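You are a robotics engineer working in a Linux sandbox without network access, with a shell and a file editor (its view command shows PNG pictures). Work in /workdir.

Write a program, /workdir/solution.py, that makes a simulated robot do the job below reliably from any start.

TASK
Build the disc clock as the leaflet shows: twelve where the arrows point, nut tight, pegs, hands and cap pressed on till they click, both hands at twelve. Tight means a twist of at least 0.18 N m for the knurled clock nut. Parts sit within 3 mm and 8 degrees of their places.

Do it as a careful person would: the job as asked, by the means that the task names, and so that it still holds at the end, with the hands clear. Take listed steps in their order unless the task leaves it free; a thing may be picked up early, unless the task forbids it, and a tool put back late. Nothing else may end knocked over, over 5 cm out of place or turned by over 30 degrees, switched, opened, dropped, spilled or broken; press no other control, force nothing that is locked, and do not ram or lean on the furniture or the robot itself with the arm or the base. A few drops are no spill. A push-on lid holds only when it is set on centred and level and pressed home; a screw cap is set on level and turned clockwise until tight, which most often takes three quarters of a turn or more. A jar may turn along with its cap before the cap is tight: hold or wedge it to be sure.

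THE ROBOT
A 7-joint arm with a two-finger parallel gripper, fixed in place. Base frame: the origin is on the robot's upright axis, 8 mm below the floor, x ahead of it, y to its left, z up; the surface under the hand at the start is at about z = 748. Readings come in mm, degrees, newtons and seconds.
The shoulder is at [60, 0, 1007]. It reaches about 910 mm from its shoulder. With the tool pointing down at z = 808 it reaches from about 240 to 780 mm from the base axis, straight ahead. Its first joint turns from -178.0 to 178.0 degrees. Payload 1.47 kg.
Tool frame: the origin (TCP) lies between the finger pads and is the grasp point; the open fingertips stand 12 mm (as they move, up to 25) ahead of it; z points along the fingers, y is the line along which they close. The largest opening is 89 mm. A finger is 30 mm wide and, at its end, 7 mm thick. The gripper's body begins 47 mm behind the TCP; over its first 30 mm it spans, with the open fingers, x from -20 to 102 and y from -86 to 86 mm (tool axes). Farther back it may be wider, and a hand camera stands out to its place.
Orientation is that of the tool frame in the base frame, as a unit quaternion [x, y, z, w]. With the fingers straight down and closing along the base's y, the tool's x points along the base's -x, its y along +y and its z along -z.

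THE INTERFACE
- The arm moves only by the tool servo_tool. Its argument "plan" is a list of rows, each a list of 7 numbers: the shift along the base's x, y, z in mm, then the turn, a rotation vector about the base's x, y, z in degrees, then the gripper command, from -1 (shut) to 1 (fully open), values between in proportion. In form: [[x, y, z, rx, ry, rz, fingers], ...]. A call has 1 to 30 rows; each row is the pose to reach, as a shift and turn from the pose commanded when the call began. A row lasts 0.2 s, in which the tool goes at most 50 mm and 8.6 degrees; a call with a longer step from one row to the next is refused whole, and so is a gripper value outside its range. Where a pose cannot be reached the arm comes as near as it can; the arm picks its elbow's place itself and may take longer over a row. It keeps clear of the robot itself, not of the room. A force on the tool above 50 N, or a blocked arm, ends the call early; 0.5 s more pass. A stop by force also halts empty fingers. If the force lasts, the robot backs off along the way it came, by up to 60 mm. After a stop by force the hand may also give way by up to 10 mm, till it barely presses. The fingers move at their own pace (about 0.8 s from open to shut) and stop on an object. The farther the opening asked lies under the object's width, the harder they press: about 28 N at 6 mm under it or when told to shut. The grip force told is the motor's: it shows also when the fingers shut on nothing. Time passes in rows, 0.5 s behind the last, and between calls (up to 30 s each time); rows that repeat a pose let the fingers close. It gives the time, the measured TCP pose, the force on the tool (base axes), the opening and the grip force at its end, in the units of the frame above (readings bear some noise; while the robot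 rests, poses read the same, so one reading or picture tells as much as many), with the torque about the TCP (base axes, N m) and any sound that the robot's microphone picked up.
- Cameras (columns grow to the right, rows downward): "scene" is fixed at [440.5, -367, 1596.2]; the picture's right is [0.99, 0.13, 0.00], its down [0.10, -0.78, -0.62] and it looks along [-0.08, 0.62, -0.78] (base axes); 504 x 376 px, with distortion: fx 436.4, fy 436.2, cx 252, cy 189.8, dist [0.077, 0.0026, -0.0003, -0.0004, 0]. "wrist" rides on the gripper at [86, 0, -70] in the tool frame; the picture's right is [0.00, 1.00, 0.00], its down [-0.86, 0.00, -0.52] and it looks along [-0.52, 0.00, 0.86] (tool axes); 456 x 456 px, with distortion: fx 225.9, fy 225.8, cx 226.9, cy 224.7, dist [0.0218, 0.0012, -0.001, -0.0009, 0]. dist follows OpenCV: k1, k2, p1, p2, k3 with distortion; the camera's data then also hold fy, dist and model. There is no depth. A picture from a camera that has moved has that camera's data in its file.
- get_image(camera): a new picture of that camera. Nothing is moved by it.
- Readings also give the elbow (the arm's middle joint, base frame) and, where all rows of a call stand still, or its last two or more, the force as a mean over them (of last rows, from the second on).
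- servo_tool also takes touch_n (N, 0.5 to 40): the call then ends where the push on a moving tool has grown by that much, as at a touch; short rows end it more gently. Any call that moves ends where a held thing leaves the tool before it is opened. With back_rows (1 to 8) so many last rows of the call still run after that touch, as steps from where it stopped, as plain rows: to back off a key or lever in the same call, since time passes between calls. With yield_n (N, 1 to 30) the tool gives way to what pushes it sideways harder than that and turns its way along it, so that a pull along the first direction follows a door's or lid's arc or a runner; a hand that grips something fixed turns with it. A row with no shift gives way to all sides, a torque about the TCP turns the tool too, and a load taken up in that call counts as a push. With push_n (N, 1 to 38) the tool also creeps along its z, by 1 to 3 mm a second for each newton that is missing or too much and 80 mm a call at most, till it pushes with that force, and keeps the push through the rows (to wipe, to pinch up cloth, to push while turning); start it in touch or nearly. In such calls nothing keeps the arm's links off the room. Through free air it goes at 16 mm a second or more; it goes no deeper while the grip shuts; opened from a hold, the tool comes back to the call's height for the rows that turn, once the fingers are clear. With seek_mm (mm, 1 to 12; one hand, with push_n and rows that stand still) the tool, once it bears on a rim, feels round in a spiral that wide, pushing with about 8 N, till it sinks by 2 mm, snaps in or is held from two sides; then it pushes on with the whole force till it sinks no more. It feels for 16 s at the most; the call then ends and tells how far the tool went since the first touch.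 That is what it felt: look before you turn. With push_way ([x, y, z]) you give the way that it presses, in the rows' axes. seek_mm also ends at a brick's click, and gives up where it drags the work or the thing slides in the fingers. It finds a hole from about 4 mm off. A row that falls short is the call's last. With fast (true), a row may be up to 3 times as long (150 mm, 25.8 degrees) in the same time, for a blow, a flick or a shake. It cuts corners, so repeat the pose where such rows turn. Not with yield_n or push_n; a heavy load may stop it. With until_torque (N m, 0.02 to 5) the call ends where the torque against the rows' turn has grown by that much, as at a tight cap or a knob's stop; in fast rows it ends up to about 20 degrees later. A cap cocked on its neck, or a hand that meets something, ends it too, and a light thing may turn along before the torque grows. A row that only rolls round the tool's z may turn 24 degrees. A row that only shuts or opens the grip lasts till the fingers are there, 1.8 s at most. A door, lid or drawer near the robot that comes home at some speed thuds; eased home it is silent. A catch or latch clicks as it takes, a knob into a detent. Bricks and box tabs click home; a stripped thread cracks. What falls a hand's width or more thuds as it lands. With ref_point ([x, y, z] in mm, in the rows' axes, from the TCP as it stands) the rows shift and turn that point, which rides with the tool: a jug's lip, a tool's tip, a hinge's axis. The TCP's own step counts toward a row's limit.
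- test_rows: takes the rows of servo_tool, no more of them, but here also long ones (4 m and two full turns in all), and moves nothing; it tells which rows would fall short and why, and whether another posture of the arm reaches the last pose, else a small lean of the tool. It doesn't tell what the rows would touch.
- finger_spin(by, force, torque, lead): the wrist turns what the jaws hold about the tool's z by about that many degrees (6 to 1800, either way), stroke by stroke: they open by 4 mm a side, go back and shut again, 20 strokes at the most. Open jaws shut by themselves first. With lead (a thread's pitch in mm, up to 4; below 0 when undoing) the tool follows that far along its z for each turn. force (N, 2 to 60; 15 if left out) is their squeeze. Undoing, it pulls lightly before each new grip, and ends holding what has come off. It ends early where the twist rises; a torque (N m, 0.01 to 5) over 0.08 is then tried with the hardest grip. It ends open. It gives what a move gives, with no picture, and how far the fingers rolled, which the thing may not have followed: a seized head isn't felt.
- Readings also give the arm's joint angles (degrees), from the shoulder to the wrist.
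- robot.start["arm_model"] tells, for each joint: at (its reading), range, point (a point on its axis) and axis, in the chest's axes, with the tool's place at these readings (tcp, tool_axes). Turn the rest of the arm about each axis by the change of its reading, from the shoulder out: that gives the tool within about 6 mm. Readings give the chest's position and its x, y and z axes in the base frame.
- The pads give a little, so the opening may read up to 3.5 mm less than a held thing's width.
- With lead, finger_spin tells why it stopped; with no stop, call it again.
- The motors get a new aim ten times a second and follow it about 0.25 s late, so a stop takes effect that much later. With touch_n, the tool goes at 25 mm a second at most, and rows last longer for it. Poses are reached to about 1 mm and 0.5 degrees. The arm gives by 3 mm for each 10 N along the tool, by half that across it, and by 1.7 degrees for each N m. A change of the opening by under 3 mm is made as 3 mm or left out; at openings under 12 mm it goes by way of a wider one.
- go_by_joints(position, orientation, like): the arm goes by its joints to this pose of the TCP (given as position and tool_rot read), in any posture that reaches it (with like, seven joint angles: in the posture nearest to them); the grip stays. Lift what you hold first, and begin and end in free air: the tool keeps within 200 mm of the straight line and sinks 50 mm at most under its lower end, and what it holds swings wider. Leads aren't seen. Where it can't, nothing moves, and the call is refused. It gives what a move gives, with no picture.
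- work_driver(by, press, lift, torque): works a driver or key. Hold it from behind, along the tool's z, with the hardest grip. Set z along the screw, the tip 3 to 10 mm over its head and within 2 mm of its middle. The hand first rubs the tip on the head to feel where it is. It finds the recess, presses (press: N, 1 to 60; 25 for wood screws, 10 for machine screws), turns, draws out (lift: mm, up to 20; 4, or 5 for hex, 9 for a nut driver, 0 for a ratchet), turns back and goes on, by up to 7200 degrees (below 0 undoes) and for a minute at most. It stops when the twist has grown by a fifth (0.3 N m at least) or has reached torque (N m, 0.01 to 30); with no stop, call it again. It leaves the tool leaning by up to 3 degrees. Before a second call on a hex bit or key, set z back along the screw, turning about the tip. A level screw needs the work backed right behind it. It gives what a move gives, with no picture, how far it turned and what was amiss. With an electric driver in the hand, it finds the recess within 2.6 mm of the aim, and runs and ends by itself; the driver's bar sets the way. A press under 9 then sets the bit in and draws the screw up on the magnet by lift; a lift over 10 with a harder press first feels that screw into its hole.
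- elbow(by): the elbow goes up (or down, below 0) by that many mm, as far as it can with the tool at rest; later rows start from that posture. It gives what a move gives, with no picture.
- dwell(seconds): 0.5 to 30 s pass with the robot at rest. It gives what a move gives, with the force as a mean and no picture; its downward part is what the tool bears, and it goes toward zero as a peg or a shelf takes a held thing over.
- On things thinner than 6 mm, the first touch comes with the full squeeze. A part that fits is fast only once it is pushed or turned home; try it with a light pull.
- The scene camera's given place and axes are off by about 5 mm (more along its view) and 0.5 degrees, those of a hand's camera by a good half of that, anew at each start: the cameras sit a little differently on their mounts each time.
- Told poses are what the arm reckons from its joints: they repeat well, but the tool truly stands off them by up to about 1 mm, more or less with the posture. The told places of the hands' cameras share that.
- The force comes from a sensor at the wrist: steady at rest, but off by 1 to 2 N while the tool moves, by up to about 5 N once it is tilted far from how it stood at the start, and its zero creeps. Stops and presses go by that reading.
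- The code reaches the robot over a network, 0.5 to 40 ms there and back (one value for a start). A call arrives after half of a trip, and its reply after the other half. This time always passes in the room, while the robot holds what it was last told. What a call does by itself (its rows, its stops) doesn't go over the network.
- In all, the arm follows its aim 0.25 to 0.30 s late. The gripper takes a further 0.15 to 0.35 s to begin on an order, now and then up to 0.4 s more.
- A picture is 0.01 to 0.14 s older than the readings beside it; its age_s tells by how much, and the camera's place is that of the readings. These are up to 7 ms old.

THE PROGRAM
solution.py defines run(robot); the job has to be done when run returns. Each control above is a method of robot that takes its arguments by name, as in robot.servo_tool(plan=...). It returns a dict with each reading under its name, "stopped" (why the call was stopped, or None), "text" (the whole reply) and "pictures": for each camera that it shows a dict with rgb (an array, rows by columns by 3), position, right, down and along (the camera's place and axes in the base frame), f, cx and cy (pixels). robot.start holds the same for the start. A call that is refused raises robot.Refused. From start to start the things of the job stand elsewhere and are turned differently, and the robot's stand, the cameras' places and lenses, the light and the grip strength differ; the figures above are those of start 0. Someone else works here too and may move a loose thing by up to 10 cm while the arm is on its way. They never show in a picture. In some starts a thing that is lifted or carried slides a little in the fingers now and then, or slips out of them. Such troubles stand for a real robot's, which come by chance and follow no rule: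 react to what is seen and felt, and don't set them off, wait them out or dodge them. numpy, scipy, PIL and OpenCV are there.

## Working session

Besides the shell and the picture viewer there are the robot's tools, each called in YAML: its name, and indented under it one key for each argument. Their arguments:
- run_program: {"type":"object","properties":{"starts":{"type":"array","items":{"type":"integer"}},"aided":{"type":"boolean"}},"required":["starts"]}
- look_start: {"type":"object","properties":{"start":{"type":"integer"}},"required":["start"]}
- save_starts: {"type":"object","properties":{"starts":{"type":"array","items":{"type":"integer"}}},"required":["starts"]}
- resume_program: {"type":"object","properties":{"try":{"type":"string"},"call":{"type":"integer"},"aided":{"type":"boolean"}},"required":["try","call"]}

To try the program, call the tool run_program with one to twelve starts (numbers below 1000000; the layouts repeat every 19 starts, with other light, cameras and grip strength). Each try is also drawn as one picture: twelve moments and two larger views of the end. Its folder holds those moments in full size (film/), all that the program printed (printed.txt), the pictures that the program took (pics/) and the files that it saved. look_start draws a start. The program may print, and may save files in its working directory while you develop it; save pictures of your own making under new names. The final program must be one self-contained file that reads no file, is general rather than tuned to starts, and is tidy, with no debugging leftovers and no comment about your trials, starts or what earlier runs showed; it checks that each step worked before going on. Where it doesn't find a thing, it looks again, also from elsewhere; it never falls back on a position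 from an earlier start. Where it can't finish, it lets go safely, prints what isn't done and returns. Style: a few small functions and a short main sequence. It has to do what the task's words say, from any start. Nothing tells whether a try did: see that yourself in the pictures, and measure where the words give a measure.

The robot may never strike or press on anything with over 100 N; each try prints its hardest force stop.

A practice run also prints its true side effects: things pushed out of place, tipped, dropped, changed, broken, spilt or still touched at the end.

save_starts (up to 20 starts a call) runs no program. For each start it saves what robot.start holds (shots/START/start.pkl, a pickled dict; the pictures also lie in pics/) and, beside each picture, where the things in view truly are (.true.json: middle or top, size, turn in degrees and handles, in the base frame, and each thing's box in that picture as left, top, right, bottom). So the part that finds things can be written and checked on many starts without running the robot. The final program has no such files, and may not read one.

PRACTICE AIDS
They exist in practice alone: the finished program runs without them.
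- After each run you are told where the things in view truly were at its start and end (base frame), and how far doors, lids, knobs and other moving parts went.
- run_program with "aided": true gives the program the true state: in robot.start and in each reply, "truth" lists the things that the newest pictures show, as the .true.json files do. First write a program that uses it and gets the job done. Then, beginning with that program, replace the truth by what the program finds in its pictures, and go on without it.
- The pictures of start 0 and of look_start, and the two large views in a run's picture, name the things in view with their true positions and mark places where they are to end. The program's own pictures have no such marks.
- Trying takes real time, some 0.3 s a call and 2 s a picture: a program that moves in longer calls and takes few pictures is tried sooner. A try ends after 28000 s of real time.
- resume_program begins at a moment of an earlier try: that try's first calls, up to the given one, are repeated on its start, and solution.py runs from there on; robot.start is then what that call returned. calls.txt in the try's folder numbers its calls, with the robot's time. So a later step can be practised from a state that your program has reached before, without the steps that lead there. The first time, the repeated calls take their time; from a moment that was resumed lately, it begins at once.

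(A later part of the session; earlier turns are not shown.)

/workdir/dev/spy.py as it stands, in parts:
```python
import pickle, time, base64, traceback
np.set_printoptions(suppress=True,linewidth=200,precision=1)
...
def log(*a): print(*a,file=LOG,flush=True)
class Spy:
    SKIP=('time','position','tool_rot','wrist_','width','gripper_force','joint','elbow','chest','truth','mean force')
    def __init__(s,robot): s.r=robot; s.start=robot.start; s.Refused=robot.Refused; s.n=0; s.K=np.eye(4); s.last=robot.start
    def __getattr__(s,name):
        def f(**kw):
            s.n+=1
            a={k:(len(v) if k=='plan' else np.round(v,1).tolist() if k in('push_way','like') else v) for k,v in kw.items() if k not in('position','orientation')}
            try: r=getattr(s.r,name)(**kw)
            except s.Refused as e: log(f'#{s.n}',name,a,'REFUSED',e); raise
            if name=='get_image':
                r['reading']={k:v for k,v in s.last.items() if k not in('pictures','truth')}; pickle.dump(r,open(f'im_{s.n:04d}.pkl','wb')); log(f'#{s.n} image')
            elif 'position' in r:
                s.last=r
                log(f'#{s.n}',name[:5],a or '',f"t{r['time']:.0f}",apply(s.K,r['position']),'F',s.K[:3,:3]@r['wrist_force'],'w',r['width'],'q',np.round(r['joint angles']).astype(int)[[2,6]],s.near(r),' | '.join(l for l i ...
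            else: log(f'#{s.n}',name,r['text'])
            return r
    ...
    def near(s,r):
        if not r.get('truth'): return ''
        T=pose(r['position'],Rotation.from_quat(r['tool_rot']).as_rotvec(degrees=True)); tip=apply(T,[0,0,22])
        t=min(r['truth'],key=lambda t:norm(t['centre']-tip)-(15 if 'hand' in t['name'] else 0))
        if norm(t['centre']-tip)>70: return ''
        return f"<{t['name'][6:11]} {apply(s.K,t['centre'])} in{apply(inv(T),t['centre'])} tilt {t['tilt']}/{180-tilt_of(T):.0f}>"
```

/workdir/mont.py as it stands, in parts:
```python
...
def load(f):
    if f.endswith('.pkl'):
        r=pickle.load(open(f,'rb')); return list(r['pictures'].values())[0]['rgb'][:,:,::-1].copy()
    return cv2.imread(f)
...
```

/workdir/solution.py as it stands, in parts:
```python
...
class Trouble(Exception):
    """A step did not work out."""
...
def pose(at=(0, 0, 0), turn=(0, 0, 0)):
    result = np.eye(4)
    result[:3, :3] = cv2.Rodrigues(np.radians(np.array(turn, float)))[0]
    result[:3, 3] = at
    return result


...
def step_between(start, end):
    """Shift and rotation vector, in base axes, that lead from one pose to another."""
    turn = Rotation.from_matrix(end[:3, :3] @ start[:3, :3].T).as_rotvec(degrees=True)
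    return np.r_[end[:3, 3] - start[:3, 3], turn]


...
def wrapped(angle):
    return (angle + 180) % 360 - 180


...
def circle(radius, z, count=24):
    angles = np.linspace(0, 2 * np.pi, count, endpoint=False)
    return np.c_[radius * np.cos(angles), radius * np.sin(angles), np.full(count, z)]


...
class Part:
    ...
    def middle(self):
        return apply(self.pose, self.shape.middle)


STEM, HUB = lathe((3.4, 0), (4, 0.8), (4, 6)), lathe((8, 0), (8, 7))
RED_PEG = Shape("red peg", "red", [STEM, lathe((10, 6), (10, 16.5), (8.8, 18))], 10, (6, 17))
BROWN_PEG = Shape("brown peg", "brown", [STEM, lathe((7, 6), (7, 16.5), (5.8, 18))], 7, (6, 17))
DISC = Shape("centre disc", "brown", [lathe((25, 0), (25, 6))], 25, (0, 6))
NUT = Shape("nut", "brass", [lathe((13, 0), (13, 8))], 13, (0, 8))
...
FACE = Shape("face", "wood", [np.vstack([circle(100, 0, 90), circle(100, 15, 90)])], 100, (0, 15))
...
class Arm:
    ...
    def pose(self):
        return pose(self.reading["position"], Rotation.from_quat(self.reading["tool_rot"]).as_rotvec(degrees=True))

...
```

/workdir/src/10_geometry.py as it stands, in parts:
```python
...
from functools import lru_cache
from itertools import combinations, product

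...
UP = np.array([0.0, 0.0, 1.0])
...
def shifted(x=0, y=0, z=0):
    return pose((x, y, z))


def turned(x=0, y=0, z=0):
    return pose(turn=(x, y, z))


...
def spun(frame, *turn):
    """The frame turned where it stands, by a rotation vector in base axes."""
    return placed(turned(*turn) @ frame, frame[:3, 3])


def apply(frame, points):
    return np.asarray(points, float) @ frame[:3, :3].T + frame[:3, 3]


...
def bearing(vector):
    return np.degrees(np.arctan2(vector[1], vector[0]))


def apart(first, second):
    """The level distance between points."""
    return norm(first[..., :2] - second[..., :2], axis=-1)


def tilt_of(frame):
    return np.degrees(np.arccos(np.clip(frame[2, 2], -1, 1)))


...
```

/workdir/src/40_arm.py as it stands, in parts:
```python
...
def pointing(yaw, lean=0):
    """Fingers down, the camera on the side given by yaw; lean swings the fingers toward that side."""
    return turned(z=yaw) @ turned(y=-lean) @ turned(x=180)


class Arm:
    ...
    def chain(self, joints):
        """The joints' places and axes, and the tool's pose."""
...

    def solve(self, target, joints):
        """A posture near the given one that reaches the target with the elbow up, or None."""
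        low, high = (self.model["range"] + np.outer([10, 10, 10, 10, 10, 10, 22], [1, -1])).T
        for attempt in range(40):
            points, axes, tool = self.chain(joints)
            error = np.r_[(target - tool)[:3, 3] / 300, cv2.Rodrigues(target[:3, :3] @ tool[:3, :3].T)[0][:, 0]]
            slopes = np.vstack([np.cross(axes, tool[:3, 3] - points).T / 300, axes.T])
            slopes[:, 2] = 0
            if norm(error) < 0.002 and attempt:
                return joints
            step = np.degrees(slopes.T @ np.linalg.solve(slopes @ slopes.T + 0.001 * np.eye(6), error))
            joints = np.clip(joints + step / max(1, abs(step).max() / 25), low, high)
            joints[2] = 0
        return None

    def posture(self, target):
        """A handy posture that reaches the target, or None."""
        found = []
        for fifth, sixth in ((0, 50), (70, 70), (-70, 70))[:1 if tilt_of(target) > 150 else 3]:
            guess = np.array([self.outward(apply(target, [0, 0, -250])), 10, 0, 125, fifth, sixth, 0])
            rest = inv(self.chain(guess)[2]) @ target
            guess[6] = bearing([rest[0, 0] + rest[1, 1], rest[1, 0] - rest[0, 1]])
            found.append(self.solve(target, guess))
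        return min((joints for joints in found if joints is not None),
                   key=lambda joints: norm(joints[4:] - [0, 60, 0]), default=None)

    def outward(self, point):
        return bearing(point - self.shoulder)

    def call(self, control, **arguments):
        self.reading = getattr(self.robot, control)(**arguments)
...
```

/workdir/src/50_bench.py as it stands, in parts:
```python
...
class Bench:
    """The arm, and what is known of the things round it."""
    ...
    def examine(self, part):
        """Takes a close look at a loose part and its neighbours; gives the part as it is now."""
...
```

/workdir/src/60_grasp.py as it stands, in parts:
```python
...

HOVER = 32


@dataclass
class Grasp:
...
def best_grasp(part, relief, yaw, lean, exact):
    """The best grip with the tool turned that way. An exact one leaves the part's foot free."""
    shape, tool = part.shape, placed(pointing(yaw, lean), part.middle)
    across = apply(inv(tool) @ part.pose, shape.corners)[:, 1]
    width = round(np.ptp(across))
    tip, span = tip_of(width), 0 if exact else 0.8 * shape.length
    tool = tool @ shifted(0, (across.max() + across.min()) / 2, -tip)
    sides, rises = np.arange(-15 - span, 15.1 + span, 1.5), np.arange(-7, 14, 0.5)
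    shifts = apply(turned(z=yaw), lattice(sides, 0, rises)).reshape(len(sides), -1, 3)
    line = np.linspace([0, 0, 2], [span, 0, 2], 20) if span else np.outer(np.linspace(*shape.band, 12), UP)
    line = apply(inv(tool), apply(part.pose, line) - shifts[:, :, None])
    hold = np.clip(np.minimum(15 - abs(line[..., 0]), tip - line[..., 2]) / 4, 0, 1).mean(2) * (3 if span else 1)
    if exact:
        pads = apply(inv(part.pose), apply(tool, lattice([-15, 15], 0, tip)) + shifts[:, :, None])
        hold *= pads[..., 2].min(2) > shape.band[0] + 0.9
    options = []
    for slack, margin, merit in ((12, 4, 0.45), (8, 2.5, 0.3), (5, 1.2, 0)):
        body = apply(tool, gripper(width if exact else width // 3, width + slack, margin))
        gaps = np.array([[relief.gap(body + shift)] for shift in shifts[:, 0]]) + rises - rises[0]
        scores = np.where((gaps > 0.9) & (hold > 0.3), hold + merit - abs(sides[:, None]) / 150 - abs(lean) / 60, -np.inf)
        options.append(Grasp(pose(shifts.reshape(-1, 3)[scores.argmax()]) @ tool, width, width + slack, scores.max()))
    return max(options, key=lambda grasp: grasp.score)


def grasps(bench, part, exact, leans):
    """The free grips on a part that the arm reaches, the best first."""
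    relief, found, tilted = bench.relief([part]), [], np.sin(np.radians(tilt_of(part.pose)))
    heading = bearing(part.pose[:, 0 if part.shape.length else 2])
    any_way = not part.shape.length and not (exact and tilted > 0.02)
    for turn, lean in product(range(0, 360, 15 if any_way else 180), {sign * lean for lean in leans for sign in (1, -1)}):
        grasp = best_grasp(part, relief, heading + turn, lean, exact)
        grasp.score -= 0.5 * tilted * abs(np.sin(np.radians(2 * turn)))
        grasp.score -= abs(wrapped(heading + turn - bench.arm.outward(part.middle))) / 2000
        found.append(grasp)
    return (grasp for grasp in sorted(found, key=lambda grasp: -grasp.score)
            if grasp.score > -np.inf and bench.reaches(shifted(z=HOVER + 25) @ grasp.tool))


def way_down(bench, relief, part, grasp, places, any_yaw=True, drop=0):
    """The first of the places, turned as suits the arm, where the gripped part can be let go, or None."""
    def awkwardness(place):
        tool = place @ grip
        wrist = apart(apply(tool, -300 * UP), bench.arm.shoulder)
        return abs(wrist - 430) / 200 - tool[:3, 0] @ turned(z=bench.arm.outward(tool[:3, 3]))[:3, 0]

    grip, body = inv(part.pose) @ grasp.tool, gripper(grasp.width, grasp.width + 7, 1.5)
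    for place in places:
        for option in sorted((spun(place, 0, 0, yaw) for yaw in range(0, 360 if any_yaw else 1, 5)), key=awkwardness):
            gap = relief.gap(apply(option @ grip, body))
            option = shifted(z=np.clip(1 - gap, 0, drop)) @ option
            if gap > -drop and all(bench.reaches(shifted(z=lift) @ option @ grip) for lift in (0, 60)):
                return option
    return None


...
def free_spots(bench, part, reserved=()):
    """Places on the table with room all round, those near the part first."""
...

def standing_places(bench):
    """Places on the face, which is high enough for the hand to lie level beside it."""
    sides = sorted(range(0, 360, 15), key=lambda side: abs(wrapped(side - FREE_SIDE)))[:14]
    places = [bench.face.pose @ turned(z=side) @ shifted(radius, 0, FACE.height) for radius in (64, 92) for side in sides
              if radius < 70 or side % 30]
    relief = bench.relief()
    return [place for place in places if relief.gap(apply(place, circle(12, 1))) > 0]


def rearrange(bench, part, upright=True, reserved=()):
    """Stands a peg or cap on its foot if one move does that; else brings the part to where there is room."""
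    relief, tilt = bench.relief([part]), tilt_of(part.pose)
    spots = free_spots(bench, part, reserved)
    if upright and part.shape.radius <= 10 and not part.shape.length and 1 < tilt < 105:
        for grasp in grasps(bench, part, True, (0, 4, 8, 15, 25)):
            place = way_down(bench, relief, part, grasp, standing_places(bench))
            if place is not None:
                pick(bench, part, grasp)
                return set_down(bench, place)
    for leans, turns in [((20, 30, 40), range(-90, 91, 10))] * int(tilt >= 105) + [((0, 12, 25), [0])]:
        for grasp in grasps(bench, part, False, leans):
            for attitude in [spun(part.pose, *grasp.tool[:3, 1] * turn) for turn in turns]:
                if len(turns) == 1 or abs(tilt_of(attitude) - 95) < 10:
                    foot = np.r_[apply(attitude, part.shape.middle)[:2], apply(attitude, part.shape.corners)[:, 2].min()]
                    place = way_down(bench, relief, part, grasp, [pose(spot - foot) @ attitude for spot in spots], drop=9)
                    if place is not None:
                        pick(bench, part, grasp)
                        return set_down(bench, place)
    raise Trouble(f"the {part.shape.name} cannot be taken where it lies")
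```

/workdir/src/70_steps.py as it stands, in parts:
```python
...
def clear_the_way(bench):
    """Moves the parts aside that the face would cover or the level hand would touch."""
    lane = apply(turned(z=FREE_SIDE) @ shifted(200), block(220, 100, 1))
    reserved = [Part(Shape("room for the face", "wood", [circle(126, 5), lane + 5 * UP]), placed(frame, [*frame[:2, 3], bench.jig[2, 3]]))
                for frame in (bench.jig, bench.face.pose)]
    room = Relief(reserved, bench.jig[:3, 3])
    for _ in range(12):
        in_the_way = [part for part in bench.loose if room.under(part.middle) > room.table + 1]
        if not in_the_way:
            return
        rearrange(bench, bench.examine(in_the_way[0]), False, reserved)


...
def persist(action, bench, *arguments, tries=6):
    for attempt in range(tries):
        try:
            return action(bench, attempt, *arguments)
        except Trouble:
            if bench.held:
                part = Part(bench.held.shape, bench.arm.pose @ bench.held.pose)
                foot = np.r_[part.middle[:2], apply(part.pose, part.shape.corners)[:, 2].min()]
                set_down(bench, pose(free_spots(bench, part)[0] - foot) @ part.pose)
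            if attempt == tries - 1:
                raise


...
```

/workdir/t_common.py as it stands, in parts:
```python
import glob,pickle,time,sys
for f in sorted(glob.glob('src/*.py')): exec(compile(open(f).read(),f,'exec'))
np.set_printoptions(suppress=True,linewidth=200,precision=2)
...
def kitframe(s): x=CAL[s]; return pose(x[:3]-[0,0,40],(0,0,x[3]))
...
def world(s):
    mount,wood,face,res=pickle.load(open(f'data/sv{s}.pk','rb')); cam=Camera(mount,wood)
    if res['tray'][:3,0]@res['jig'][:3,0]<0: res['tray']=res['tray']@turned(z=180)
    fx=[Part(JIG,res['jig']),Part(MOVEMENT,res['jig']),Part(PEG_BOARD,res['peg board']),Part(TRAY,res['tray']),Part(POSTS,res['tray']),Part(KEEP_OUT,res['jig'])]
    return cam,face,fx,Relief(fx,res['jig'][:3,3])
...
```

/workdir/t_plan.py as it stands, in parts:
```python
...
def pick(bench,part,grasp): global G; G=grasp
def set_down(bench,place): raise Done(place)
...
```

```bash
cd /workdir; sed -i '/            joints\[2\] = 0/d' src/40_arm.py; cat > t1.py <<'E'
exec(open('t_common.py').read())
class Fake: pass
for s in (3,11,18):
    r=Fake(); r.start=pickle.load(open(f'shots/{s}/start.pkl','rb')); b=Bench(r); K=inv(kitframe(s)); cam,face,fx,rel=world(s); J=fx[0].pose; a=b.arm
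    a.model['range'][6]=[-195,195]
    print(s,apply(K,a.shoulder).round())
    for az in (105,120,135,150):
        T=J@turned(z=az)@shifted(64+20,0,68)@pointing(180,90); o=[]
        for third,fifth,sixth in ((30,-100,80),(-30,-70,80),(-55,-60,80),(55,-100,80),(0,60,-70),(40,60,-70),(-40,60,-70)):
            guess = np.array([a.outward(apply(T, [0, 0, -250]))-third*.7, 40, third, 125, fifth, sixth, 0])
            rest = inv(a.chain(guess)[2]) @ T
            guess[6] = bearing([rest[0, 0] + rest[1, 1], rest[1, 0] - rest[0, 1]])
            q=a.solve(T,guess)
            if q is not None: print('    ',az,q.round().astype(int).tolist(),apply(K,a.chain(q)[0][[3,5]]).round().astype(int).tolist())
E
python t1.py; grep -h 'servo\|go_by' runs/009_start1/log.txt | cut -c1-130 | head -20
```

```text
3 [ 141. -537.  275.]
     105 [50, 56, 30, 106, -98, 113, 157] [[118, -269, 402], [-56, -114, 139]]
     105 [101, 56, -30, 107, -64, 75, 152] [[-50, -349, 403], [-54, -120, 136]]
     105 [123, 73, -55, 110, -38, 56, 138] [[-122, -411, 330], [-50, -135, 125]]
     105 [29, 72, 55, 108, -121, 135, 150] [[203, -252, 335], [-54, -122, 135]]
     105 [96, 91, -40, 65, 137, -73, -43] [[-47, -311, 229], [-78, -36, 13]]
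     120 [46, 48, 30, 125, -109, 108, 163] [[135, -289, 439], [-19, -185, 141]]
     120 [104, 48, -30, 124, -83, 69, 166] [[-42, -369, 439], [-21, -181, 143]]
     120 [128, 66, -55, 126, -63, 45, 159] [[-124, -436, 365], [-17, -189, 140]]
     120 [20, 67, 55, 128, -132, 131, 150] [[247, -273, 361], [-11, -198, 135]]
     120 [112, 85, -40, 98, 123, -55, -20] [[-102, -367, 261], [-43, -143, -3]]
     135 [38, 42, 30, 141, -126, 105, 167] [[162, -308, 464], [34, -245, 143]]
     135 [2, 70, 55, 145, -162, 128, 139] [[326, -316, 348], [58, -268, 126]]
     135 [123, 86, -40, 124, 96, -45, 18] [[-130, -417, 255], [39, -250, -4]]
     150 [24, 39, 30, 153, -153, 105, 167] [[214, -330, 475], [106, -294, 143]]
     150 [120, 90, -40, 142, 62, -59, 56] [[-122, -404, 236], [146, -317, 27]]
11 [ 149. -367.  268.]
     105 [71, 42, -30, 137, -56, 76, 165] [[-56, -262, 456], [-59, -106, 142]]
     105 [103, 65, -55, 140, -29, 55, 144] [[-132, -378, 366], [-52, -130, 130]]
     105 [79, 81, -40, 111, 149, -60, -29] [[-132, -268, 272], [-74, -51, 2]]
     120 [112, 61, -55, 154, -44, 44, 159] [[-121, -421, 382], [-17, -189, 140]]
     120 [97, 85, -40, 127, 148, -44, -19] [[-148, -360, 253], [-43, -145, -3]]
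18 [ 289. -447.  274.]
     105 [70, 58, 30, 101, -77, 121, 164] [[167, -203, 393], [-59, -105, 143]]
     105 [121, 57, -30, 105, -44, 87, 147] [[40, -338, 395], [-54, -124, 134]]
     105 [143, 75, -55, 107, -19, 73, 129] [[-4, -425, 319], [-49, -141, 118]]
     105 [52, 73, 55, 101, -95, 142, 165] [[231, -160, 332], [-59, -103, 143]]
     120 [70, 49, 30, 120, -83, 114, 169] [[174, -222, 431], [-24, -177, 144]]
     120 [127, 49, -30, 122, -57, 77, 158] [[49, -371, 433], [-17, -189, 140]]
     120 [154, 69, -55, 125, -30, 58, 139] [[3, -479, 349], [-7, -207, 127]]
     120 [47, 67, 55, 120, -100, 138, 168] [[252, -164, 361], [-24, -178, 144]]
     120 [128, 85, -40, 91, 145, -68, -35] [[4, -361, 262], [-53, -127, 7]]
     135 [132, 42, -30, 137, -73, 72, 170] [[63, -392, 460], [30, -242, 144]]
     135 [161, 63, -55, 140, -50, 47, 157] [[18, -510, 378], [42, -254, 140]]
     135 [42, 62, 55, 138, -110, 136, 169] [[277, -170, 384], [31, -243, 144]]
     135 [144, 83, -40, 113, 136, -52, -19] [[-8, -439, 268], [3, -215, -2]]
     150 [28, 65, 55, 155, -137, 140, 160] [[345, -170, 370], [111, -298, 142]]
     150 [164, 92, -40, 132, 131, -33, -1] [[11, -540, 223], [88, -285, -6]]
#1 servo {'plan': 3} t2 [375.1 -97.1 317.7] F [ 0.1 -0.  -0.1] w 34.4 q [-34 -30  16 128   8  81 159] 
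#2 go_by {'like': [77.7, 29.4, 0.0, 98.4, -49.2, 94.2, 47.3]} t5 [-102.2  -85.6  179.3] F [-0.7  1.1 -0.3] w 34.4 q [ 77  30   1  
#3 servo {'plan': 6} t6 [-104.3  -87.8   38.7] F [-0.3  0.9  0. ] w 34.4 q [ 75  43   1  99 -50  82  58] 
#5 servo {'plan': 8} t9 [-71.2 -60.3  39. ] F [-0.6  0.9 -0.1] w 34.4 q [ 72  40   0 104 -52  78  57] 
#7 servo {'plan': 10} t11 [-74.8 -61.6  64.4] F [-0.5  1.4 -1.7] w 19.9 q [ 81  51  -4  94 -56  96  59] 
#9 servo {'plan': 3} t13 [-74.7 -61.7  64.1] F [-0.4  1.1 -0.5] w 15.1 q [ 81  51  -4  94 -56  96  59] 
#11 servo {'plan': 6} t15 [-78.5 -65.5 101.9] F [-0.1  1.5 -2.8] w 15.1 q [ 84  54  -7  91 -59 106  57] 
#14 servo {'plan': 16} t19 [175.2 -66.1 100.6] F [-0.3  1.5 -2.8] w 15.1 q [ 76  29 -12 142 -71  88  79] 
#17 servo {'plan': 4} t20 [173.6 -65.   88.5] F [-0.4  1.6 -2.6] w 15.1 q [ 76  32 -12 140 -70  88  80] 
#19 servo {'plan': 17, 'touch_n': 3} t24 [172.9 -64.8  59.9] F [-0.1  1.5 -2.4] w 15.1 q [ 76  38 -12 138 -70  85  82] 
#22 servo {'plan': 4} t26 [175.3 -66.7  62.7] F [ 0.2  2.2 -1.4] w 19.9 q [ 75  34 -12 140 -70  83  81] 
#25 servo {'plan': 4} t27 [175.7 -65.   58.7] F [-0.3  1.  -1.5] w 23.2 q [ 73  29 -12 142 -72  78  79] 
#27 servo {'plan': 4} t28 [177.1 -64.1  55.7] F [-1.4  3.4  2.7] w 26.4 q [ 71  24 -12 144 -73  73  77] 
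#29 servo {'plan': 4} t30 [179.  -63.2  53.8] F [-0.5 -0.1 13.9] w 28.1 q [ 69  20 -13 146 -74  69  74] 
#31 servo {'plan': 6} t32 [182.4 -60.6  53.2] F [ 3.3 -1.6 36.2] w 36.4 q [ 66  16 -14 148 -75  63  71] 
#34 servo {'plan': 12} t35 [176.  -66.7  56.9] F [-0.2  1.6  4.5] w 31.2 q [ 67  17 -12 147 -72  66  72] stops so far: 1, the hard
#36 servo {'plan': 2} t36 [176.4 -66.6 115.7] F [-0.4  1.  -1.6] w 31.6 q [ 67   4 -12 150 -70  72  63] stops so far: 1, the harde
```

```bash
cd /workdir; cat > ed.py <<'E'
import glob
def rep(a,b,n=1):
    hits=[f for f in sorted(glob.glob('src/*.py')) if a in open(f).read()]
    assert len(hits)==1 and open(hits[0]).read().count(a)==n,(a,hits)
    s=open(hits[0]).read(); open(hits[0],'w').write(s.replace(a,b))
def between(a,b,new):
    hits=[f for f in sorted(glob.glob('src/*.py')) if a in open(f).read()]; assert len(hits)==1,(a,hits)
    s=open(hits[0]).read(); i=s.index(a); j=s.index(b,i+1) if b else len(s); open(hits[0],'w').write(s[:i]+new+s[j:])
E
python - <<'E'
from ed import *
between('    def solve','    def outward','''    def solve(self, target, joints):
        """A posture near the given one, and with the same third joint, that reaches the target; or None."""
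        low, high = (self.model["range"] + [15, -15]).T
        errors = []
        while len(errors) < 6 or errors[-1] < 0.9 * errors[-3]:
            points, axes, tool = self.chain(joints)
            error = np.r_[(target - tool)[:3, 3] / 300, cv2.Rodrigues(target[:3, :3] @ tool[:3, :3].T)[0][:, 0]]
            errors.append(norm(error))
            if errors[-1] < 0.002:
                return joints
            slopes = np.vstack([np.cross(axes, tool[:3, 3] - points).T / 300, axes.T]) * (np.arange(7) != 2)
            step = np.degrees(slopes.T @ np.linalg.solve(slopes @ slopes.T + 0.001 * np.eye(6), error))
            joints = np.clip(joints + step / max(1, abs(step).max() / 30), np.minimum(low, joints), np.maximum(high, joints))
        return None

    def posture(self, target):
        """A handy posture that reaches the target, or None. A level hand needs the wrist, or the elbow too, turned out."""
        outward = self.outward(apply(target, -250 * UP))
        across = np.sin(np.radians(bearing(target[:, 2]) - outward)) * norm(target[:2, 2])
        for elbow in (0, 30, 50)[:3 if abs(across) > 0.5 else 1]:
            elbow *= np.sign(across)
            guess = np.array([outward - elbow, 35, elbow, 115, 80 * across, 50 + 40 * abs(across), 0])
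            rest = inv(self.chain(guess)[2]) @ target
            guess[6] = np.clip(bearing([rest[0, 0] + rest[1, 1], rest[1, 0] - rest[0, 1]]), -150, 150)
            joints = self.solve(target, guess)
            if joints is not None and abs(joints[4]) < 115:
                return joints
        return None

''')
between('    def awkwardness','    grip, body','''    def awkwardness(place):
        tool = place @ grip
        front = place[:, 0] if part.shape.length else place[:, 2] if 5 < tilt_of(place) < 175 else tool[:, 0]
        return (abs(apart(apply(tool, -300 * UP), bench.arm.shoulder) - 420) / 200
                - front @ turned(z=bench.arm.outward(tool[:3, 3]))[:, 0])

''')
rep('if any_yaw else 1, 5)','if any_yaw else 1, 10)')
rep('((20, 30, 40), range','((10, 20, 30, 40), range')
rep('HOVER + 25','HOVER + 8')
E
timeout 500 python t_plan.py 3 14 6 7 >/tmp/a & timeout 500 python t_plan.py 18 11 16 > /tmp/b; wait; cat /tmp/a /tmp/b
```

```text
== 3 17
   red peg [427  20  11] t90  [sc0.78 o8 lean0 x-11 d3.0] -> [210 -44  46] t0 [124 -61  53 157] 1s 15
   brown peg [ 294 -123    7] t90  [sc0.63 o5 lean0 x-11 d5.5] -> [190 -63  46] t0 [124 -54  55 153] 1s 15
   brown peg [ 245 -119    7] t90  [sc1.17 o12 lean0 x3 d5.5] -> [ 156 -104   14] t90 [135   0  29  99] 2s 15
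   brown peg [ 366 -165    8] t90  [sc1.05 o12 lean0 x-10 d5.5] -> [190 -63  46] t0 [124 -53  56 152] 0s 15
   brown peg [ 624 -114    8] t90  [sc1.41 o12 lean0 x-1 d6.5] -> [149 -98   8] t90 [133   0  29 -92] 2s 15
   minute hand [572  62  18] t0  [sc0.57 o12 lean12 x-12 d1.5] direct 15
   cap [484  76  12] t90  [sc1.07 o12 lean0 x7 d4.5] -> [106  45   7] t90 [101   0  42 -14] 2s 15
21s
== 14 17
   red peg [632  16   6] t180  [sc1.20 o12 lean0 x0 d5.0] -> [675 -99  18] t180 [108   0  39   3] 30s 15
   brown peg [393 -52   8] t162  [sc0.77 o8 lean10 x-11 d6.0] -> [146 -99  14] t102 [135 -44  65 158] 2s 15
   brown peg [ 349 -101    6] t90  [sc1.04 o12 lean0 x-10 d4.5] -> [210 -44  46] t0 [138 -46  56 156] 1s 15
   brown peg [ 502 -161    7] t90  [sc0.91 o12 lean0 x8 d6.0] -> [ 681 -119    7] t90 [108   0  39  34] 2s 15
   brown peg [ 614 -103    7] t90  [sc0.63 o8 lean0 x-13 d5.5] -> [210 -44  46] t0 [132 -38  62 149] 0s 15
   brown peg [695 -37   7] t90  [sc0.90 o8 lean0 x-11 d5.0] -> [210 -44  46] t0 [140 -48  56 158] 0s 15
   hour hand [536  60  13] t30  [sc-0.08 o5 lean0 x47 d6.5] -> [ 113 -109    5] t30 [148   0  24 155] 1s 15
49s
== 6 17
   brown peg [ 281 -141    7] t90  [sc1.02 o12 lean0 x-11 d5.5] -> [210 -46  46] t0 [133 -44  58 152] 1s 15
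   brown peg [ 370 -129    7] t90  [sc0.93 o8 lean0 x-10 d5.5] -> [210 -46  46] t0 [124 -53  78 158] 0s 15
   brown peg [ 477 -164    8] t90  [sc0.96 o12 lean0 x6 d6.0] -> [665 -94   8] t90 [113   0  37 121] 2s 15
   brown peg [ 526 -164    8] t90  [sc0.98 o8 lean0 x9 d6.0] -> [ 665 -106    8] t90 [117   0  35  77] 2s 15
   brown peg [617 -42   7] t90  [sc0.80 o8 lean0 x-12 d5.5] -> [210 -46  46] t0 [132 -42  59 150] 0s 15
   brown peg [ 606 -138    9] t77  [sc0.95 o8 lean0 x-12 d7.0] -> [ 656 -112    6] t77 [119   0  34  94] 2s 15
   hour hand [537  56  14] t31  TROUBLE the hour hand cannot be taken where it lies
   cap [491  61  10] t0  [sc0.67 o8 lean0 x-12 d2.5] direct 15
20s
== 7 17
   red peg [589  28  10] t150  [sc0.91 o12 lean10 x-1 d3.7] -> [ 134 -111   19] t100 [134 -68  66 158] 2s 15
   brown peg [ 322 -128    7] t90  [sc1.44 o12 lean0 x-0 d5.5] -> [135 -98   8] t90 [ 138    0   29 -157] 3s 15
   brown peg [ 481 -164    8] t90  [sc1.08 o12 lean0 x7 d6.0] -> [140 -99   8] t90 [137   0  29 155] 3s 15
   brown peg [645  45   7] t90  [sc1.04 o12 lean0 x-11 d5.0] -> [210 -45  46] t0 [130 -57  57 156] 0s 15
   brown peg [669 -71   8] t90  [sc1.05 o12 lean0 x-10 d5.5] -> [210 -45  46] t0 [122 -64  76 158] 0s 15
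22s
== 18 17
   red peg [384   3   9] t90  [sc1.41 o12 lean0 x0 d7.0] -> [147  98  16] t90 [ 107    0   40 -108] 2s 15
   red peg [556   7  11] t42  [sc0.63 o8 lean0 x-14 d3.5] -> [210 -45  47] t0 [137 -54  55 139] 0s 15
   red peg [595  17  11] t90  [sc0.93 o12 lean0 x-10 d3.0] -> [210 -45  47] t0 [132 -44  59 151] 1s 15
   brown peg [ 367 -107    6] t90  [sc0.94 o12 lean0 x-10 d3.5] -> [210 -45  47] t0 [133 -47  58 153] 1s 15
   brown peg [ 323 -123    6] t90  [sc1.30 o12 lean0 x-0 d3.5] -> [ 144 -102    9] t90 [147   0  24  85] 2s 15
   brown peg [ 475 -176    7] t90  [sc1.02 o12 lean0 x-10 d4.5] -> [210 -45  47] t0 [130 -42  60 149] 0s 15
   brown peg [ 536 -186    7] t90  [sc1.05 o12 lean0 x-10 d4.5] -> [210 -45  47] t0 [126 -58  77 160] 0s 15
   brown peg [ 592 -178    8] t90  [sc1.42 o12 lean0 x4 d6.0] -> [ 662 -120    9] t90 [121   0  34  86] 2s 15
   hour hand [536  58  14] t38  [sc-0.25 o5 lean25 x-20 d9.1] -> [ 113 -109    7] t38 [162 -26 -18   8] 1s 15
19s
== 11 17
   nut [445  59  17] t36  [sc0.86 o12 lean0 x-0 d1.5] -> [653 -89   8] t36 [102   0  43   1] 2s 15
   brown peg [368  21   7] t90  [sc0.94 o12 lean0 x-8 d5.5] -> [126 108   8] t90 [ 129    0   31 -142] 2s 15
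   brown peg [ 434 -157    7] t90  [sc0.95 o8 lean0 x12 d6.0] -> [ 644 -107    8] t90 [105   0  41 -88] 2s 15
   brown peg [ 483 -158    7] t90  [sc0.75 o8 lean0 x9 d6.0] -> [ 665 -101    8] t90 [ 97   0  44 113] 2s 15
   brown peg [ 530 -157    8] t90  [sc0.68 o8 lean0 x12 d6.0] -> [ 666 -113    8] t90 [101   0  43  67] 2s 15
   hour hand [540  85  10] t0  [sc0.96 o12 lean0 x26 d3.0] -> [665 -88   1] t0 [ 92   0  47 156] 1s 15
   cap [495  61  10] t0  [sc0.61 o8 lean0 x-12 d2.0] direct 15
23s
== 16 17
   red peg [634 -38   7] t180  [sc1.24 o12 lean0 x0 d5.5] -> [ 145 -110   18] t180 [142   0  26   1] 23s 15
   brown peg [ 385 -121    8] t90  [sc0.88 o12 lean0 x-12 d6.5] -> [223 -56  46] t0 [130 -63  53 160] 1s 15
   brown peg [ 673 -159    8] t90  [sc1.03 o12 lean0 x-10 d6.0] -> [287 -56  46] t0 [ 120   70   73 -160] 1s 15
42s
```

```bash
cd /workdir; python - <<'E'
from ed import *
rep('0 if exact else 0.8 * shape.length','0 if exact else shape.length')
rep('''    options = []
''','''    elif tilt_of(part.pose) > OVERTURNED:
        hold *= sides[:, None] > 8
    options = []
''')
rep('HOVER = 32\n','HOVER = 32\nOVERTURNED = 110    # a part tilted further than this cannot be stood up in one move\n')
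between('def standing_places',None,'''def standing_places(bench):
    """Places on the face and on its red pegs, which are high enough for the hand to lie level beside them."""
    relief, sides = bench.relief(), sorted(range(0, 360, 15), key=lambda side: abs(wrapped(side - FREE_SIDE)))
    places = [bench.face.pose @ turned(z=side) @ shifted(62, 0, FACE.height) for side in sides[:14]]
    return ([place for place in places if relief.gap(apply(place, circle(12, 1))) > 0]
            + [part.pose @ shifted(z=RED_PEG.height) for part in bench.built[::-1] if part.shape is RED_PEG])


def ways_to_stand(bench, part):
    places = standing_places(bench)
    return ((grasp, places, 0) for grasp in grasps(bench, part, True, (0, 4, 8, 15, 25)))


def ways_to_park(bench, part, spots, turn):
    """Grips and places that bring a part to free table, turned toward upright by so many degrees."""
    for grasp in grasps(bench, part, False, (0, 10, 20)):
        hinge = np.cross(part.pose[:3, 2], UP) + 0.01 * grasp.tool[:3, 1]
        resting = Part(part.shape, spun(part.pose, *hinge / norm(hinge) * turn))
        yield grasp, [pose(spot - resting.lowest) @ resting.pose for spot in spots], 9


def rearrange(bench, part, reserved=()):
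    """Stands a peg or the cap up if one move does that; else brings the part to where there is room."""
    relief, tilt, spots = bench.relief([part]), tilt_of(part.pose), free_spots(bench, part, reserved)
    if reserved or tilt < 1:
        better = []
    elif part.shape.length or part.shape.radius > 10:
        better = ways_to_park(bench, part, spots, min(tilt, 30))
    elif tilt > OVERTURNED:
        better = ways_to_park(bench, part, spots, tilt - 100)
    else:
        better = ways_to_stand(bench, part)
    for grasp, places, drop in chain(better, ways_to_park(bench, part, spots, 0)):
        place = way_down(bench, relief, part, grasp, places, drop=drop)
        if place is not None:
            pick(bench, part, grasp)
            return set_down(bench, place)
    raise Trouble(f"the {part.shape.name} cannot be taken where it lies")


''')
rep('import combinations, product','import chain, combinations, product')
rep('bench.examine(in_the_way[0]), False, reserved)','bench.examine(in_the_way[0]), reserved)')
rep('''        return apply(self.pose, self.shape.middle)
''','''        return apply(self.pose, self.shape.middle)

    @property
    def lowest(self):
        """The point under the middle that is level with the lowest corner."""
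        return np.r_[self.middle[:2], apply(self.pose, self.shape.corners)[:, 2].min()]
''')
rep('''                foot = np.r_[part.middle[:2], apply(part.pose, part.shape.corners)[:, 2].min()]
''','')
rep('[0] - foot)','[0] - part.lowest)')
E
cat > dev/hook.py <<'E'
import functools
_B=[None]; R=None
def _K(): return inv(_B[0].jig@turned(z=-90)@shifted(-255))
def pd(p): return f'{p.shape.name} {apply(_K(),p.middle)} t{tilt_of(p.pose):.0f} y{bearing((_K()@p.pose)[:,0 if tilt_of(p.pose)<5 or p.shape.length else 2]):.0f} m{p.match:.2f}'
def tru(p):
    if not R.truth: return ''
    c=apply(p.pose,(p.shape.corners.min(0)+p.shape.corners.max(0))/2); T=[t for t in R.truth if p.shape.name in t['name']]
    if not T: return '<->'
    t=min(T,key=lambda t:norm(t['centre']-c)); return f"<true{_K()[:3,:3]@(t['centre']-c)} t{t['tilt']}>"
def hook(owner,name,after=None,before=None):
    d=globals() if owner is None else None; f=d[name] if d else getattr(owner,name)
    @functools.wraps(f)
    def g(*a,**k):
        if before: before(*a,**k)
        r=f(*a,**k)
        if after: after(r,*a,**k)
        return r
    if d: d[name]=g
    else: setattr(owner,name,g)
SH={s.name:s for s in list(globals().values()) if isinstance(s,Shape)}
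def _save(action,b,*a,**k):
    f=lambda L:[(p.shape.name,p.pose) for p in L if p]
    log(f'=== {action.__name__} {[(s.shape.name,s.hour) for s in a if isinstance(s,Step)]} call {R.n} cpu {time.process_time():.0f} real {time.time()-T0:.0f}')
    pickle.dump(dict(n=R.n,k=_N[0],mount=b.camera.mount,wood=b.camera.wood,jig=b.jig,fixtures=f(b.fixtures),loose=f(b.loose),built=f(b.built),face=f([b.face]),opening=b.arm.opening,model=R.start['arm_model']),open(f'state_{R.n:04d}.pk','wb'))
_N=[0]; _persist=persist
def persist(action,b,*a,**k):
    _N[0]+=1
    if STATE and _N[0]<STATE['k']: return
    if _N[0]>STOP or _N[0] in SKIP: return
    _save(action,b,*a); return _persist(action,b,*a,**k)
def _init(r,b,robot):
    _B[0]=b
    if STATE:
        S=STATE; f=lambda L:[Part(SH[n],p) for n,p in L]
        b.camera.mount,b.camera.wood,b.jig,b.arm.opening=S['mount'],S['wood'],S['jig'],S['opening']
        b.fixtures,b.loose,b.built,b.face=f(S['fixtures']),f(S['loose']),f(S['built']),f(S['face'])[0]; R.K=_K()
hook(Bench,'__init__',_init)
hook(Trouble,'__init__',lambda r,e,m:log('!!! TROUBLE',m,'call',R.n))
hook(None,'find_fixtures',lambda *a:setattr(R,'K',_K()))
hook(Bench,'scan',lambda r,b,*a:log('scan',len(b.loose),'; '.join(pd(p) for p in b.loose if len(b.loose)+len(b.built)!=17)))
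hook(Bench,'examine',lambda r,b,p:log('examined',pd(r),tru(r),'im',R.n))
hook(None,'pick',lambda r,b,p,g:log(f'picked sc{g.score:.2f} o{g.opening-g.width} lean{180-tilt_of(g.tool):.0f} w{b.arm.reading["width"]} at',apply(b.held.pose,p.shape.middle),tru(Part(p.shape,b.arm.pose@b.held.pose))))
hook(None,'let_go',lambda r,b:log('let go',pd(r),tru(r)))
hook(None,'measure_face',lambda r,b:log('face',pd(b.face),tru(b.face)))
def _push(r,arm,*f):
    b=_B[0]; p=Part(b.held.shape,arm.pose@b.held.pose) if b.held else None
    log(' push',f,'clicks',arm.clicks,*((apply(_K(),p.pose[:3,3]),tru(p)) if p else (apply(_K(),arm.pose[:3,3]),R.near(R.last))))
hook(Arm,'push',_push)
def _fit(r,shape,where,*a,**k):
    who=sys._getframe(2).f_code.co_name
    if who not in('refined','best_fit','<listcomp>','find_fixtures'):
        d=step_between(where,r[0]); log(f' fit {who} {shape.name} {_K()[:3,:3]@d[:3]} {d[3:] if norm(d[3:])>.5 else ""} m{r[1]:.2f}')
hook(None,'fit',_fit)
_run=run
def run(robot):
    global R,T0
    T0=time.time(); R=Spy(robot)
    if STATE: R.start=dict(R.start,arm_model=STATE['model']); R.n=STATE['n']
    try: _run(R)
    except Exception: log(traceback.format_exc()); raise
    log(f'END call {R.n} cpu {time.process_time():.0f} real {time.time()-T0:.0f}')
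E
python - <<'E'
s=open('dev/spy.py').read()
s=s.replace('import pickle,','import sys, pickle,').replace('s.last=robot.start\n','s.last=robot.start; s.truth=None\n').replace("            if name=='get_image':","            s.truth=r.get('truth')\n            if name=='get_image':")
s=s.replace("np.round(r['joint angles']).astype(int)[[2,6]]","np.round(r['joint angles']).astype(int)[[2,4,6]]")
open('dev/spy.py','w').write(s)
E
cat > mk.py <<'E'
import sys,glob,base64
# mk.py final | mk.py [state.pk] [stop=N] [skip=a,b]
s=''.join(open(f).read() for f in sorted(glob.glob('src/*.py')))
A=sys.argv[1:]; O=dict(a.split('=') for a in A if '=' in a); F=[a for a in A if a.endswith('.pk')]
if 'final' not in A:
    s+=open('dev/spy.py').read()+f"STOP={O.get('stop',999)}\nSKIP=[{O.get('skip','')}]\n"
    s+=f'STATE=pickle.loads(base64.b64decode({base64.b64encode(open(F[0],"rb").read())!r}))\n' if F else 'STATE=None\n'
    s+=open('dev/hook.py').read()+''.join(open(a).read() for a in A if a.endswith('.py'))
open('solution.py','w').write(s); compile(s,'solution.py','exec')
E
cat > L <<'E'
#!/bin/bash
for d in $(ls -d runs/$1*); do echo "##### $d"; grep -v '^#' $d/log.txt | cut -c1-${2:-220}; tail -4 $d/printed.txt; done
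E
timeout 500 python t_plan.py 3 14  >/tmp/a & timeout 500 python t_plan.py 6 16 8 15 > /tmp/b; wait; cat /tmp/a /tmp/b | grep -v 'peg.*t90 '; python mk.py; (cd /tmp; python /workdir/solution.py)
```

```text
== 3 17
   minute hand [572  62  18] t0  [sc0.57 o12 lean12 x-12 d1.5] direct 15
   cap [484  76  12] t90  [sc1.07 o12 lean0 x7 d4.5] -> [106  45   7] t90 [101   0  42 -14] 2s 15
19s
== 14 17
   red peg [632  16   6] t180  [sc0.59 o12 lean10 x-9 d0.4] -> [ 668 -108   14] t100 [ 123  104   64 -160] 4s 15
   brown peg [393 -52   8] t162  [sc1.03 o8 lean0 x-10 d7.0] -> [146 -99  12] t100 [139 -47  59 157] 1s 15
   hour hand [536  60  13] t30  [sc0.62 o12 lean0 x50 d6.5] -> [ 113 -109    5] t30 [148   0  24 155] 2s 15
23s
== 6 17
   brown peg [ 606 -138    9] t77  [sc0.95 o8 lean0 x-12 d7.0] -> [ 656 -112    6] t77 [119   0  34  94] 2s 15
   hour hand [537  56  14] t31  [sc0.48 o12 lean0 x53 d7.0] -> [ 113 -111    6] t31 [140   0  26 159] 1s 15
   cap [491  61  10] t0  [sc0.67 o8 lean0 x-12 d2.5] direct 15
19s
== 16 17
   red peg [634 -38   7] t180  [sc0.60 o12 lean10 x-9 d0.9] -> [ 148 -121   14] t100 [134 -61  59 159] 4s 15
24s
== 8 17
   red peg [350 -42  13] t0  TROUBLE the red peg cannot be taken where it lies
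   hour hand [537  59  14] t33  [sc0.78 o12 lean0 x48 d7.0] -> [ 113 -110   13] t33 [ 137    0   31 -153] 1s 15
19s
== 15 17
   hour hand [534  77  14] t46  [sc1.58 o12 lean0 x31 d7.0] -> [ 112 -110    6] t46 [158   0  24 153] 1s 15
20s
```

run_program:
  starts: [1,5]
  aided: true

```text
start 1: the program ran to its end; ended at 1435 s after 797 calls; force stops 0; side effects: none; picture: runs/022_start1/film.png
truly, at the start (base frame, mm): clock face middle [439.0, 311.0, 776.0], turned -83.0 degrees; brown centre disc middle [606.0, -108.0, 760.0], turned -91.0 degrees; small brown peg middle [328.0, -135.0, 750.0], turned -142.0 degrees; small brown peg middle [309.0, -191.0, 750.0], turned -82.0 degrees; small brown peg middle [375.0, -225.0, 758.0], turned -83.0 degrees; small brown peg middle [371.0, -378.0, 750.0], turned -21.0 degrees; small brown peg middle [413.0, -120.0, 758.0], turned -83.0 degrees; small brown peg middle [419.0, -170.0, 758.0], turned -83.0 degrees; small brown peg middle [425.0, -219.0, 758.0], turned -83.0 degrees; small brown peg middle [424.0, -345.0, 750.0], turned 20.0 degrees; large red peg middle [463.0, -114.0, 758.0], turned -83.0 degrees; large red peg middle [469.0, -164.0, 758.0], turned -83.0 degrees; large red peg middle [474.0, -214.0, 758.0], turned -83.0 degrees; large red peg middle [516.0, -350.0, 752.0], turned -115.0 degrees; knurled clock nut middle [545.0, -129.0, 759.0], turned -85.0 degrees; short blue hour hand middle [578.0, -203.0, 761.0], turned -83.0 degrees
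truly, at the end (base frame, mm): clock face middle [468.0, 58.0, 781.0], turned -84.0 degrees; brown centre disc middle [467.0, 58.0, 792.0], turned 84.0 degrees; small brown peg middle [544.0, 24.0, 791.0], turned 157.0 degrees; small brown peg middle [516.0, -9.0, 791.0], turned 110.0 degrees; small brown peg middle [420.0, 126.0, 792.0], turned -33.0 degrees; small brown peg middle [434.0, -18.0, 791.0], turned 114.0 degrees; small brown peg middle [502.0, 134.0, 791.0], turned -51.0 degrees; small brown peg middle [401.0, 10.0, 792.0], turned -52.0 degrees; small brown peg middle [392.0, 92.0, 791.0], turned -105.0 degrees; small brown peg middle [535.0, 107.0, 791.0], turned 145.0 degrees; large red peg middle [550.0, 67.0, 791.0], turned -100.0 degrees; large red peg middle [476.0, -24.0, 791.0], turned -75.0 degrees; large red peg middle [385.0, 50.0, 791.0], turned -42.0 degrees; large red peg middle [459.0, 141.0, 791.0], turned -52.0 degrees; knurled clock nut middle [468.0, 58.0, 799.0], turned 78.0 degrees; short blue hour hand middle [488.0, 60.0, 808.0], turned -84.0 degrees
Not done: the minute hand cannot be taken where it lies

start 5: the program ran to its end; ended at 47 s after 40 calls; force stops 0; side effects: none; picture: runs/022_start5/film.png
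truly, at the start (base frame, mm): clock face middle [239.0, 538.0, 777.0], turned -40.0 degrees; brown centre disc middle [649.0, 349.0, 762.0], turned -38.0 degrees; small brown peg middle [307.0, 260.0, 752.0], turned -168.0 degrees; small brown peg middle [525.0, 139.0, 760.0], turned -40.0 degrees; small brown peg middle [531.0, 87.0, 752.0], turned 160.0 degrees; small brown peg middle [602.0, 75.0, 760.0], turned -40.0 degrees; small brown peg middle [386.0, 245.0, 752.0], turned 37.0 degrees; small brown peg middle [556.0, 177.0, 760.0], turned -40.0 degrees; small brown peg middle [595.0, 145.0, 760.0], turned -40.0 degrees; small brown peg middle [633.0, 113.0, 760.0], turned -40.0 degrees; large red peg middle [576.0, 270.0, 754.0], turned 161.0 degrees; large red peg middle [588.0, 216.0, 760.0], turned -40.0 degrees; large red peg middle [627.0, 184.0, 760.0], turned -40.0 degrees; large red peg middle [665.0, 152.0, 760.0], turned -40.0 degrees; knurled clock nut middle [609.0, 303.0, 763.0], turned -43.0 degrees; short blue hour hand middle [697.0, 264.0, 762.0], turned -43.0 degrees
truly, at the end (base frame, mm): clock face middle [239.0, 538.0, 777.0], turned -40.0 degrees; brown centre disc middle [649.0, 349.0, 762.0], turned -38.0 degrees; small brown peg middle [307.0, 260.0, 752.0], turned -168.0 degrees; small brown peg middle [525.0, 139.0, 760.0], turned -40.0 degrees; small brown peg middle [531.0, 87.0, 752.0], turned 160.0 degrees; small brown peg middle [602.0, 75.0, 760.0], turned -40.0 degrees; small brown peg middle [386.0, 245.0, 752.0], turned 37.0 degrees; small brown peg middle [556.0, 177.0, 760.0], turned -40.0 degrees; small brown peg middle [595.0, 145.0, 760.0], turned -40.0 degrees; small brown peg middle [633.0, 113.0, 760.0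], turned -40.0 degrees; large red peg middle [576.0, 270.0, 754.0], turned 161.0 degrees; large red peg middle [588.0, 216.0, 760.0], turned -40.0 degrees; large red peg middle [627.0, 184.0, 760.0], turned -40.0 degrees; large red peg middle [665.0, 152.0, 760.0], turned -40.0 degrees; knurled clock nut middle [609.0, 303.0, 763.0], turned -43.0 degrees; short blue hour hand middle [697.0, 264.0, 762.0], turned -43.0 degrees
Not done: there is no free way
```

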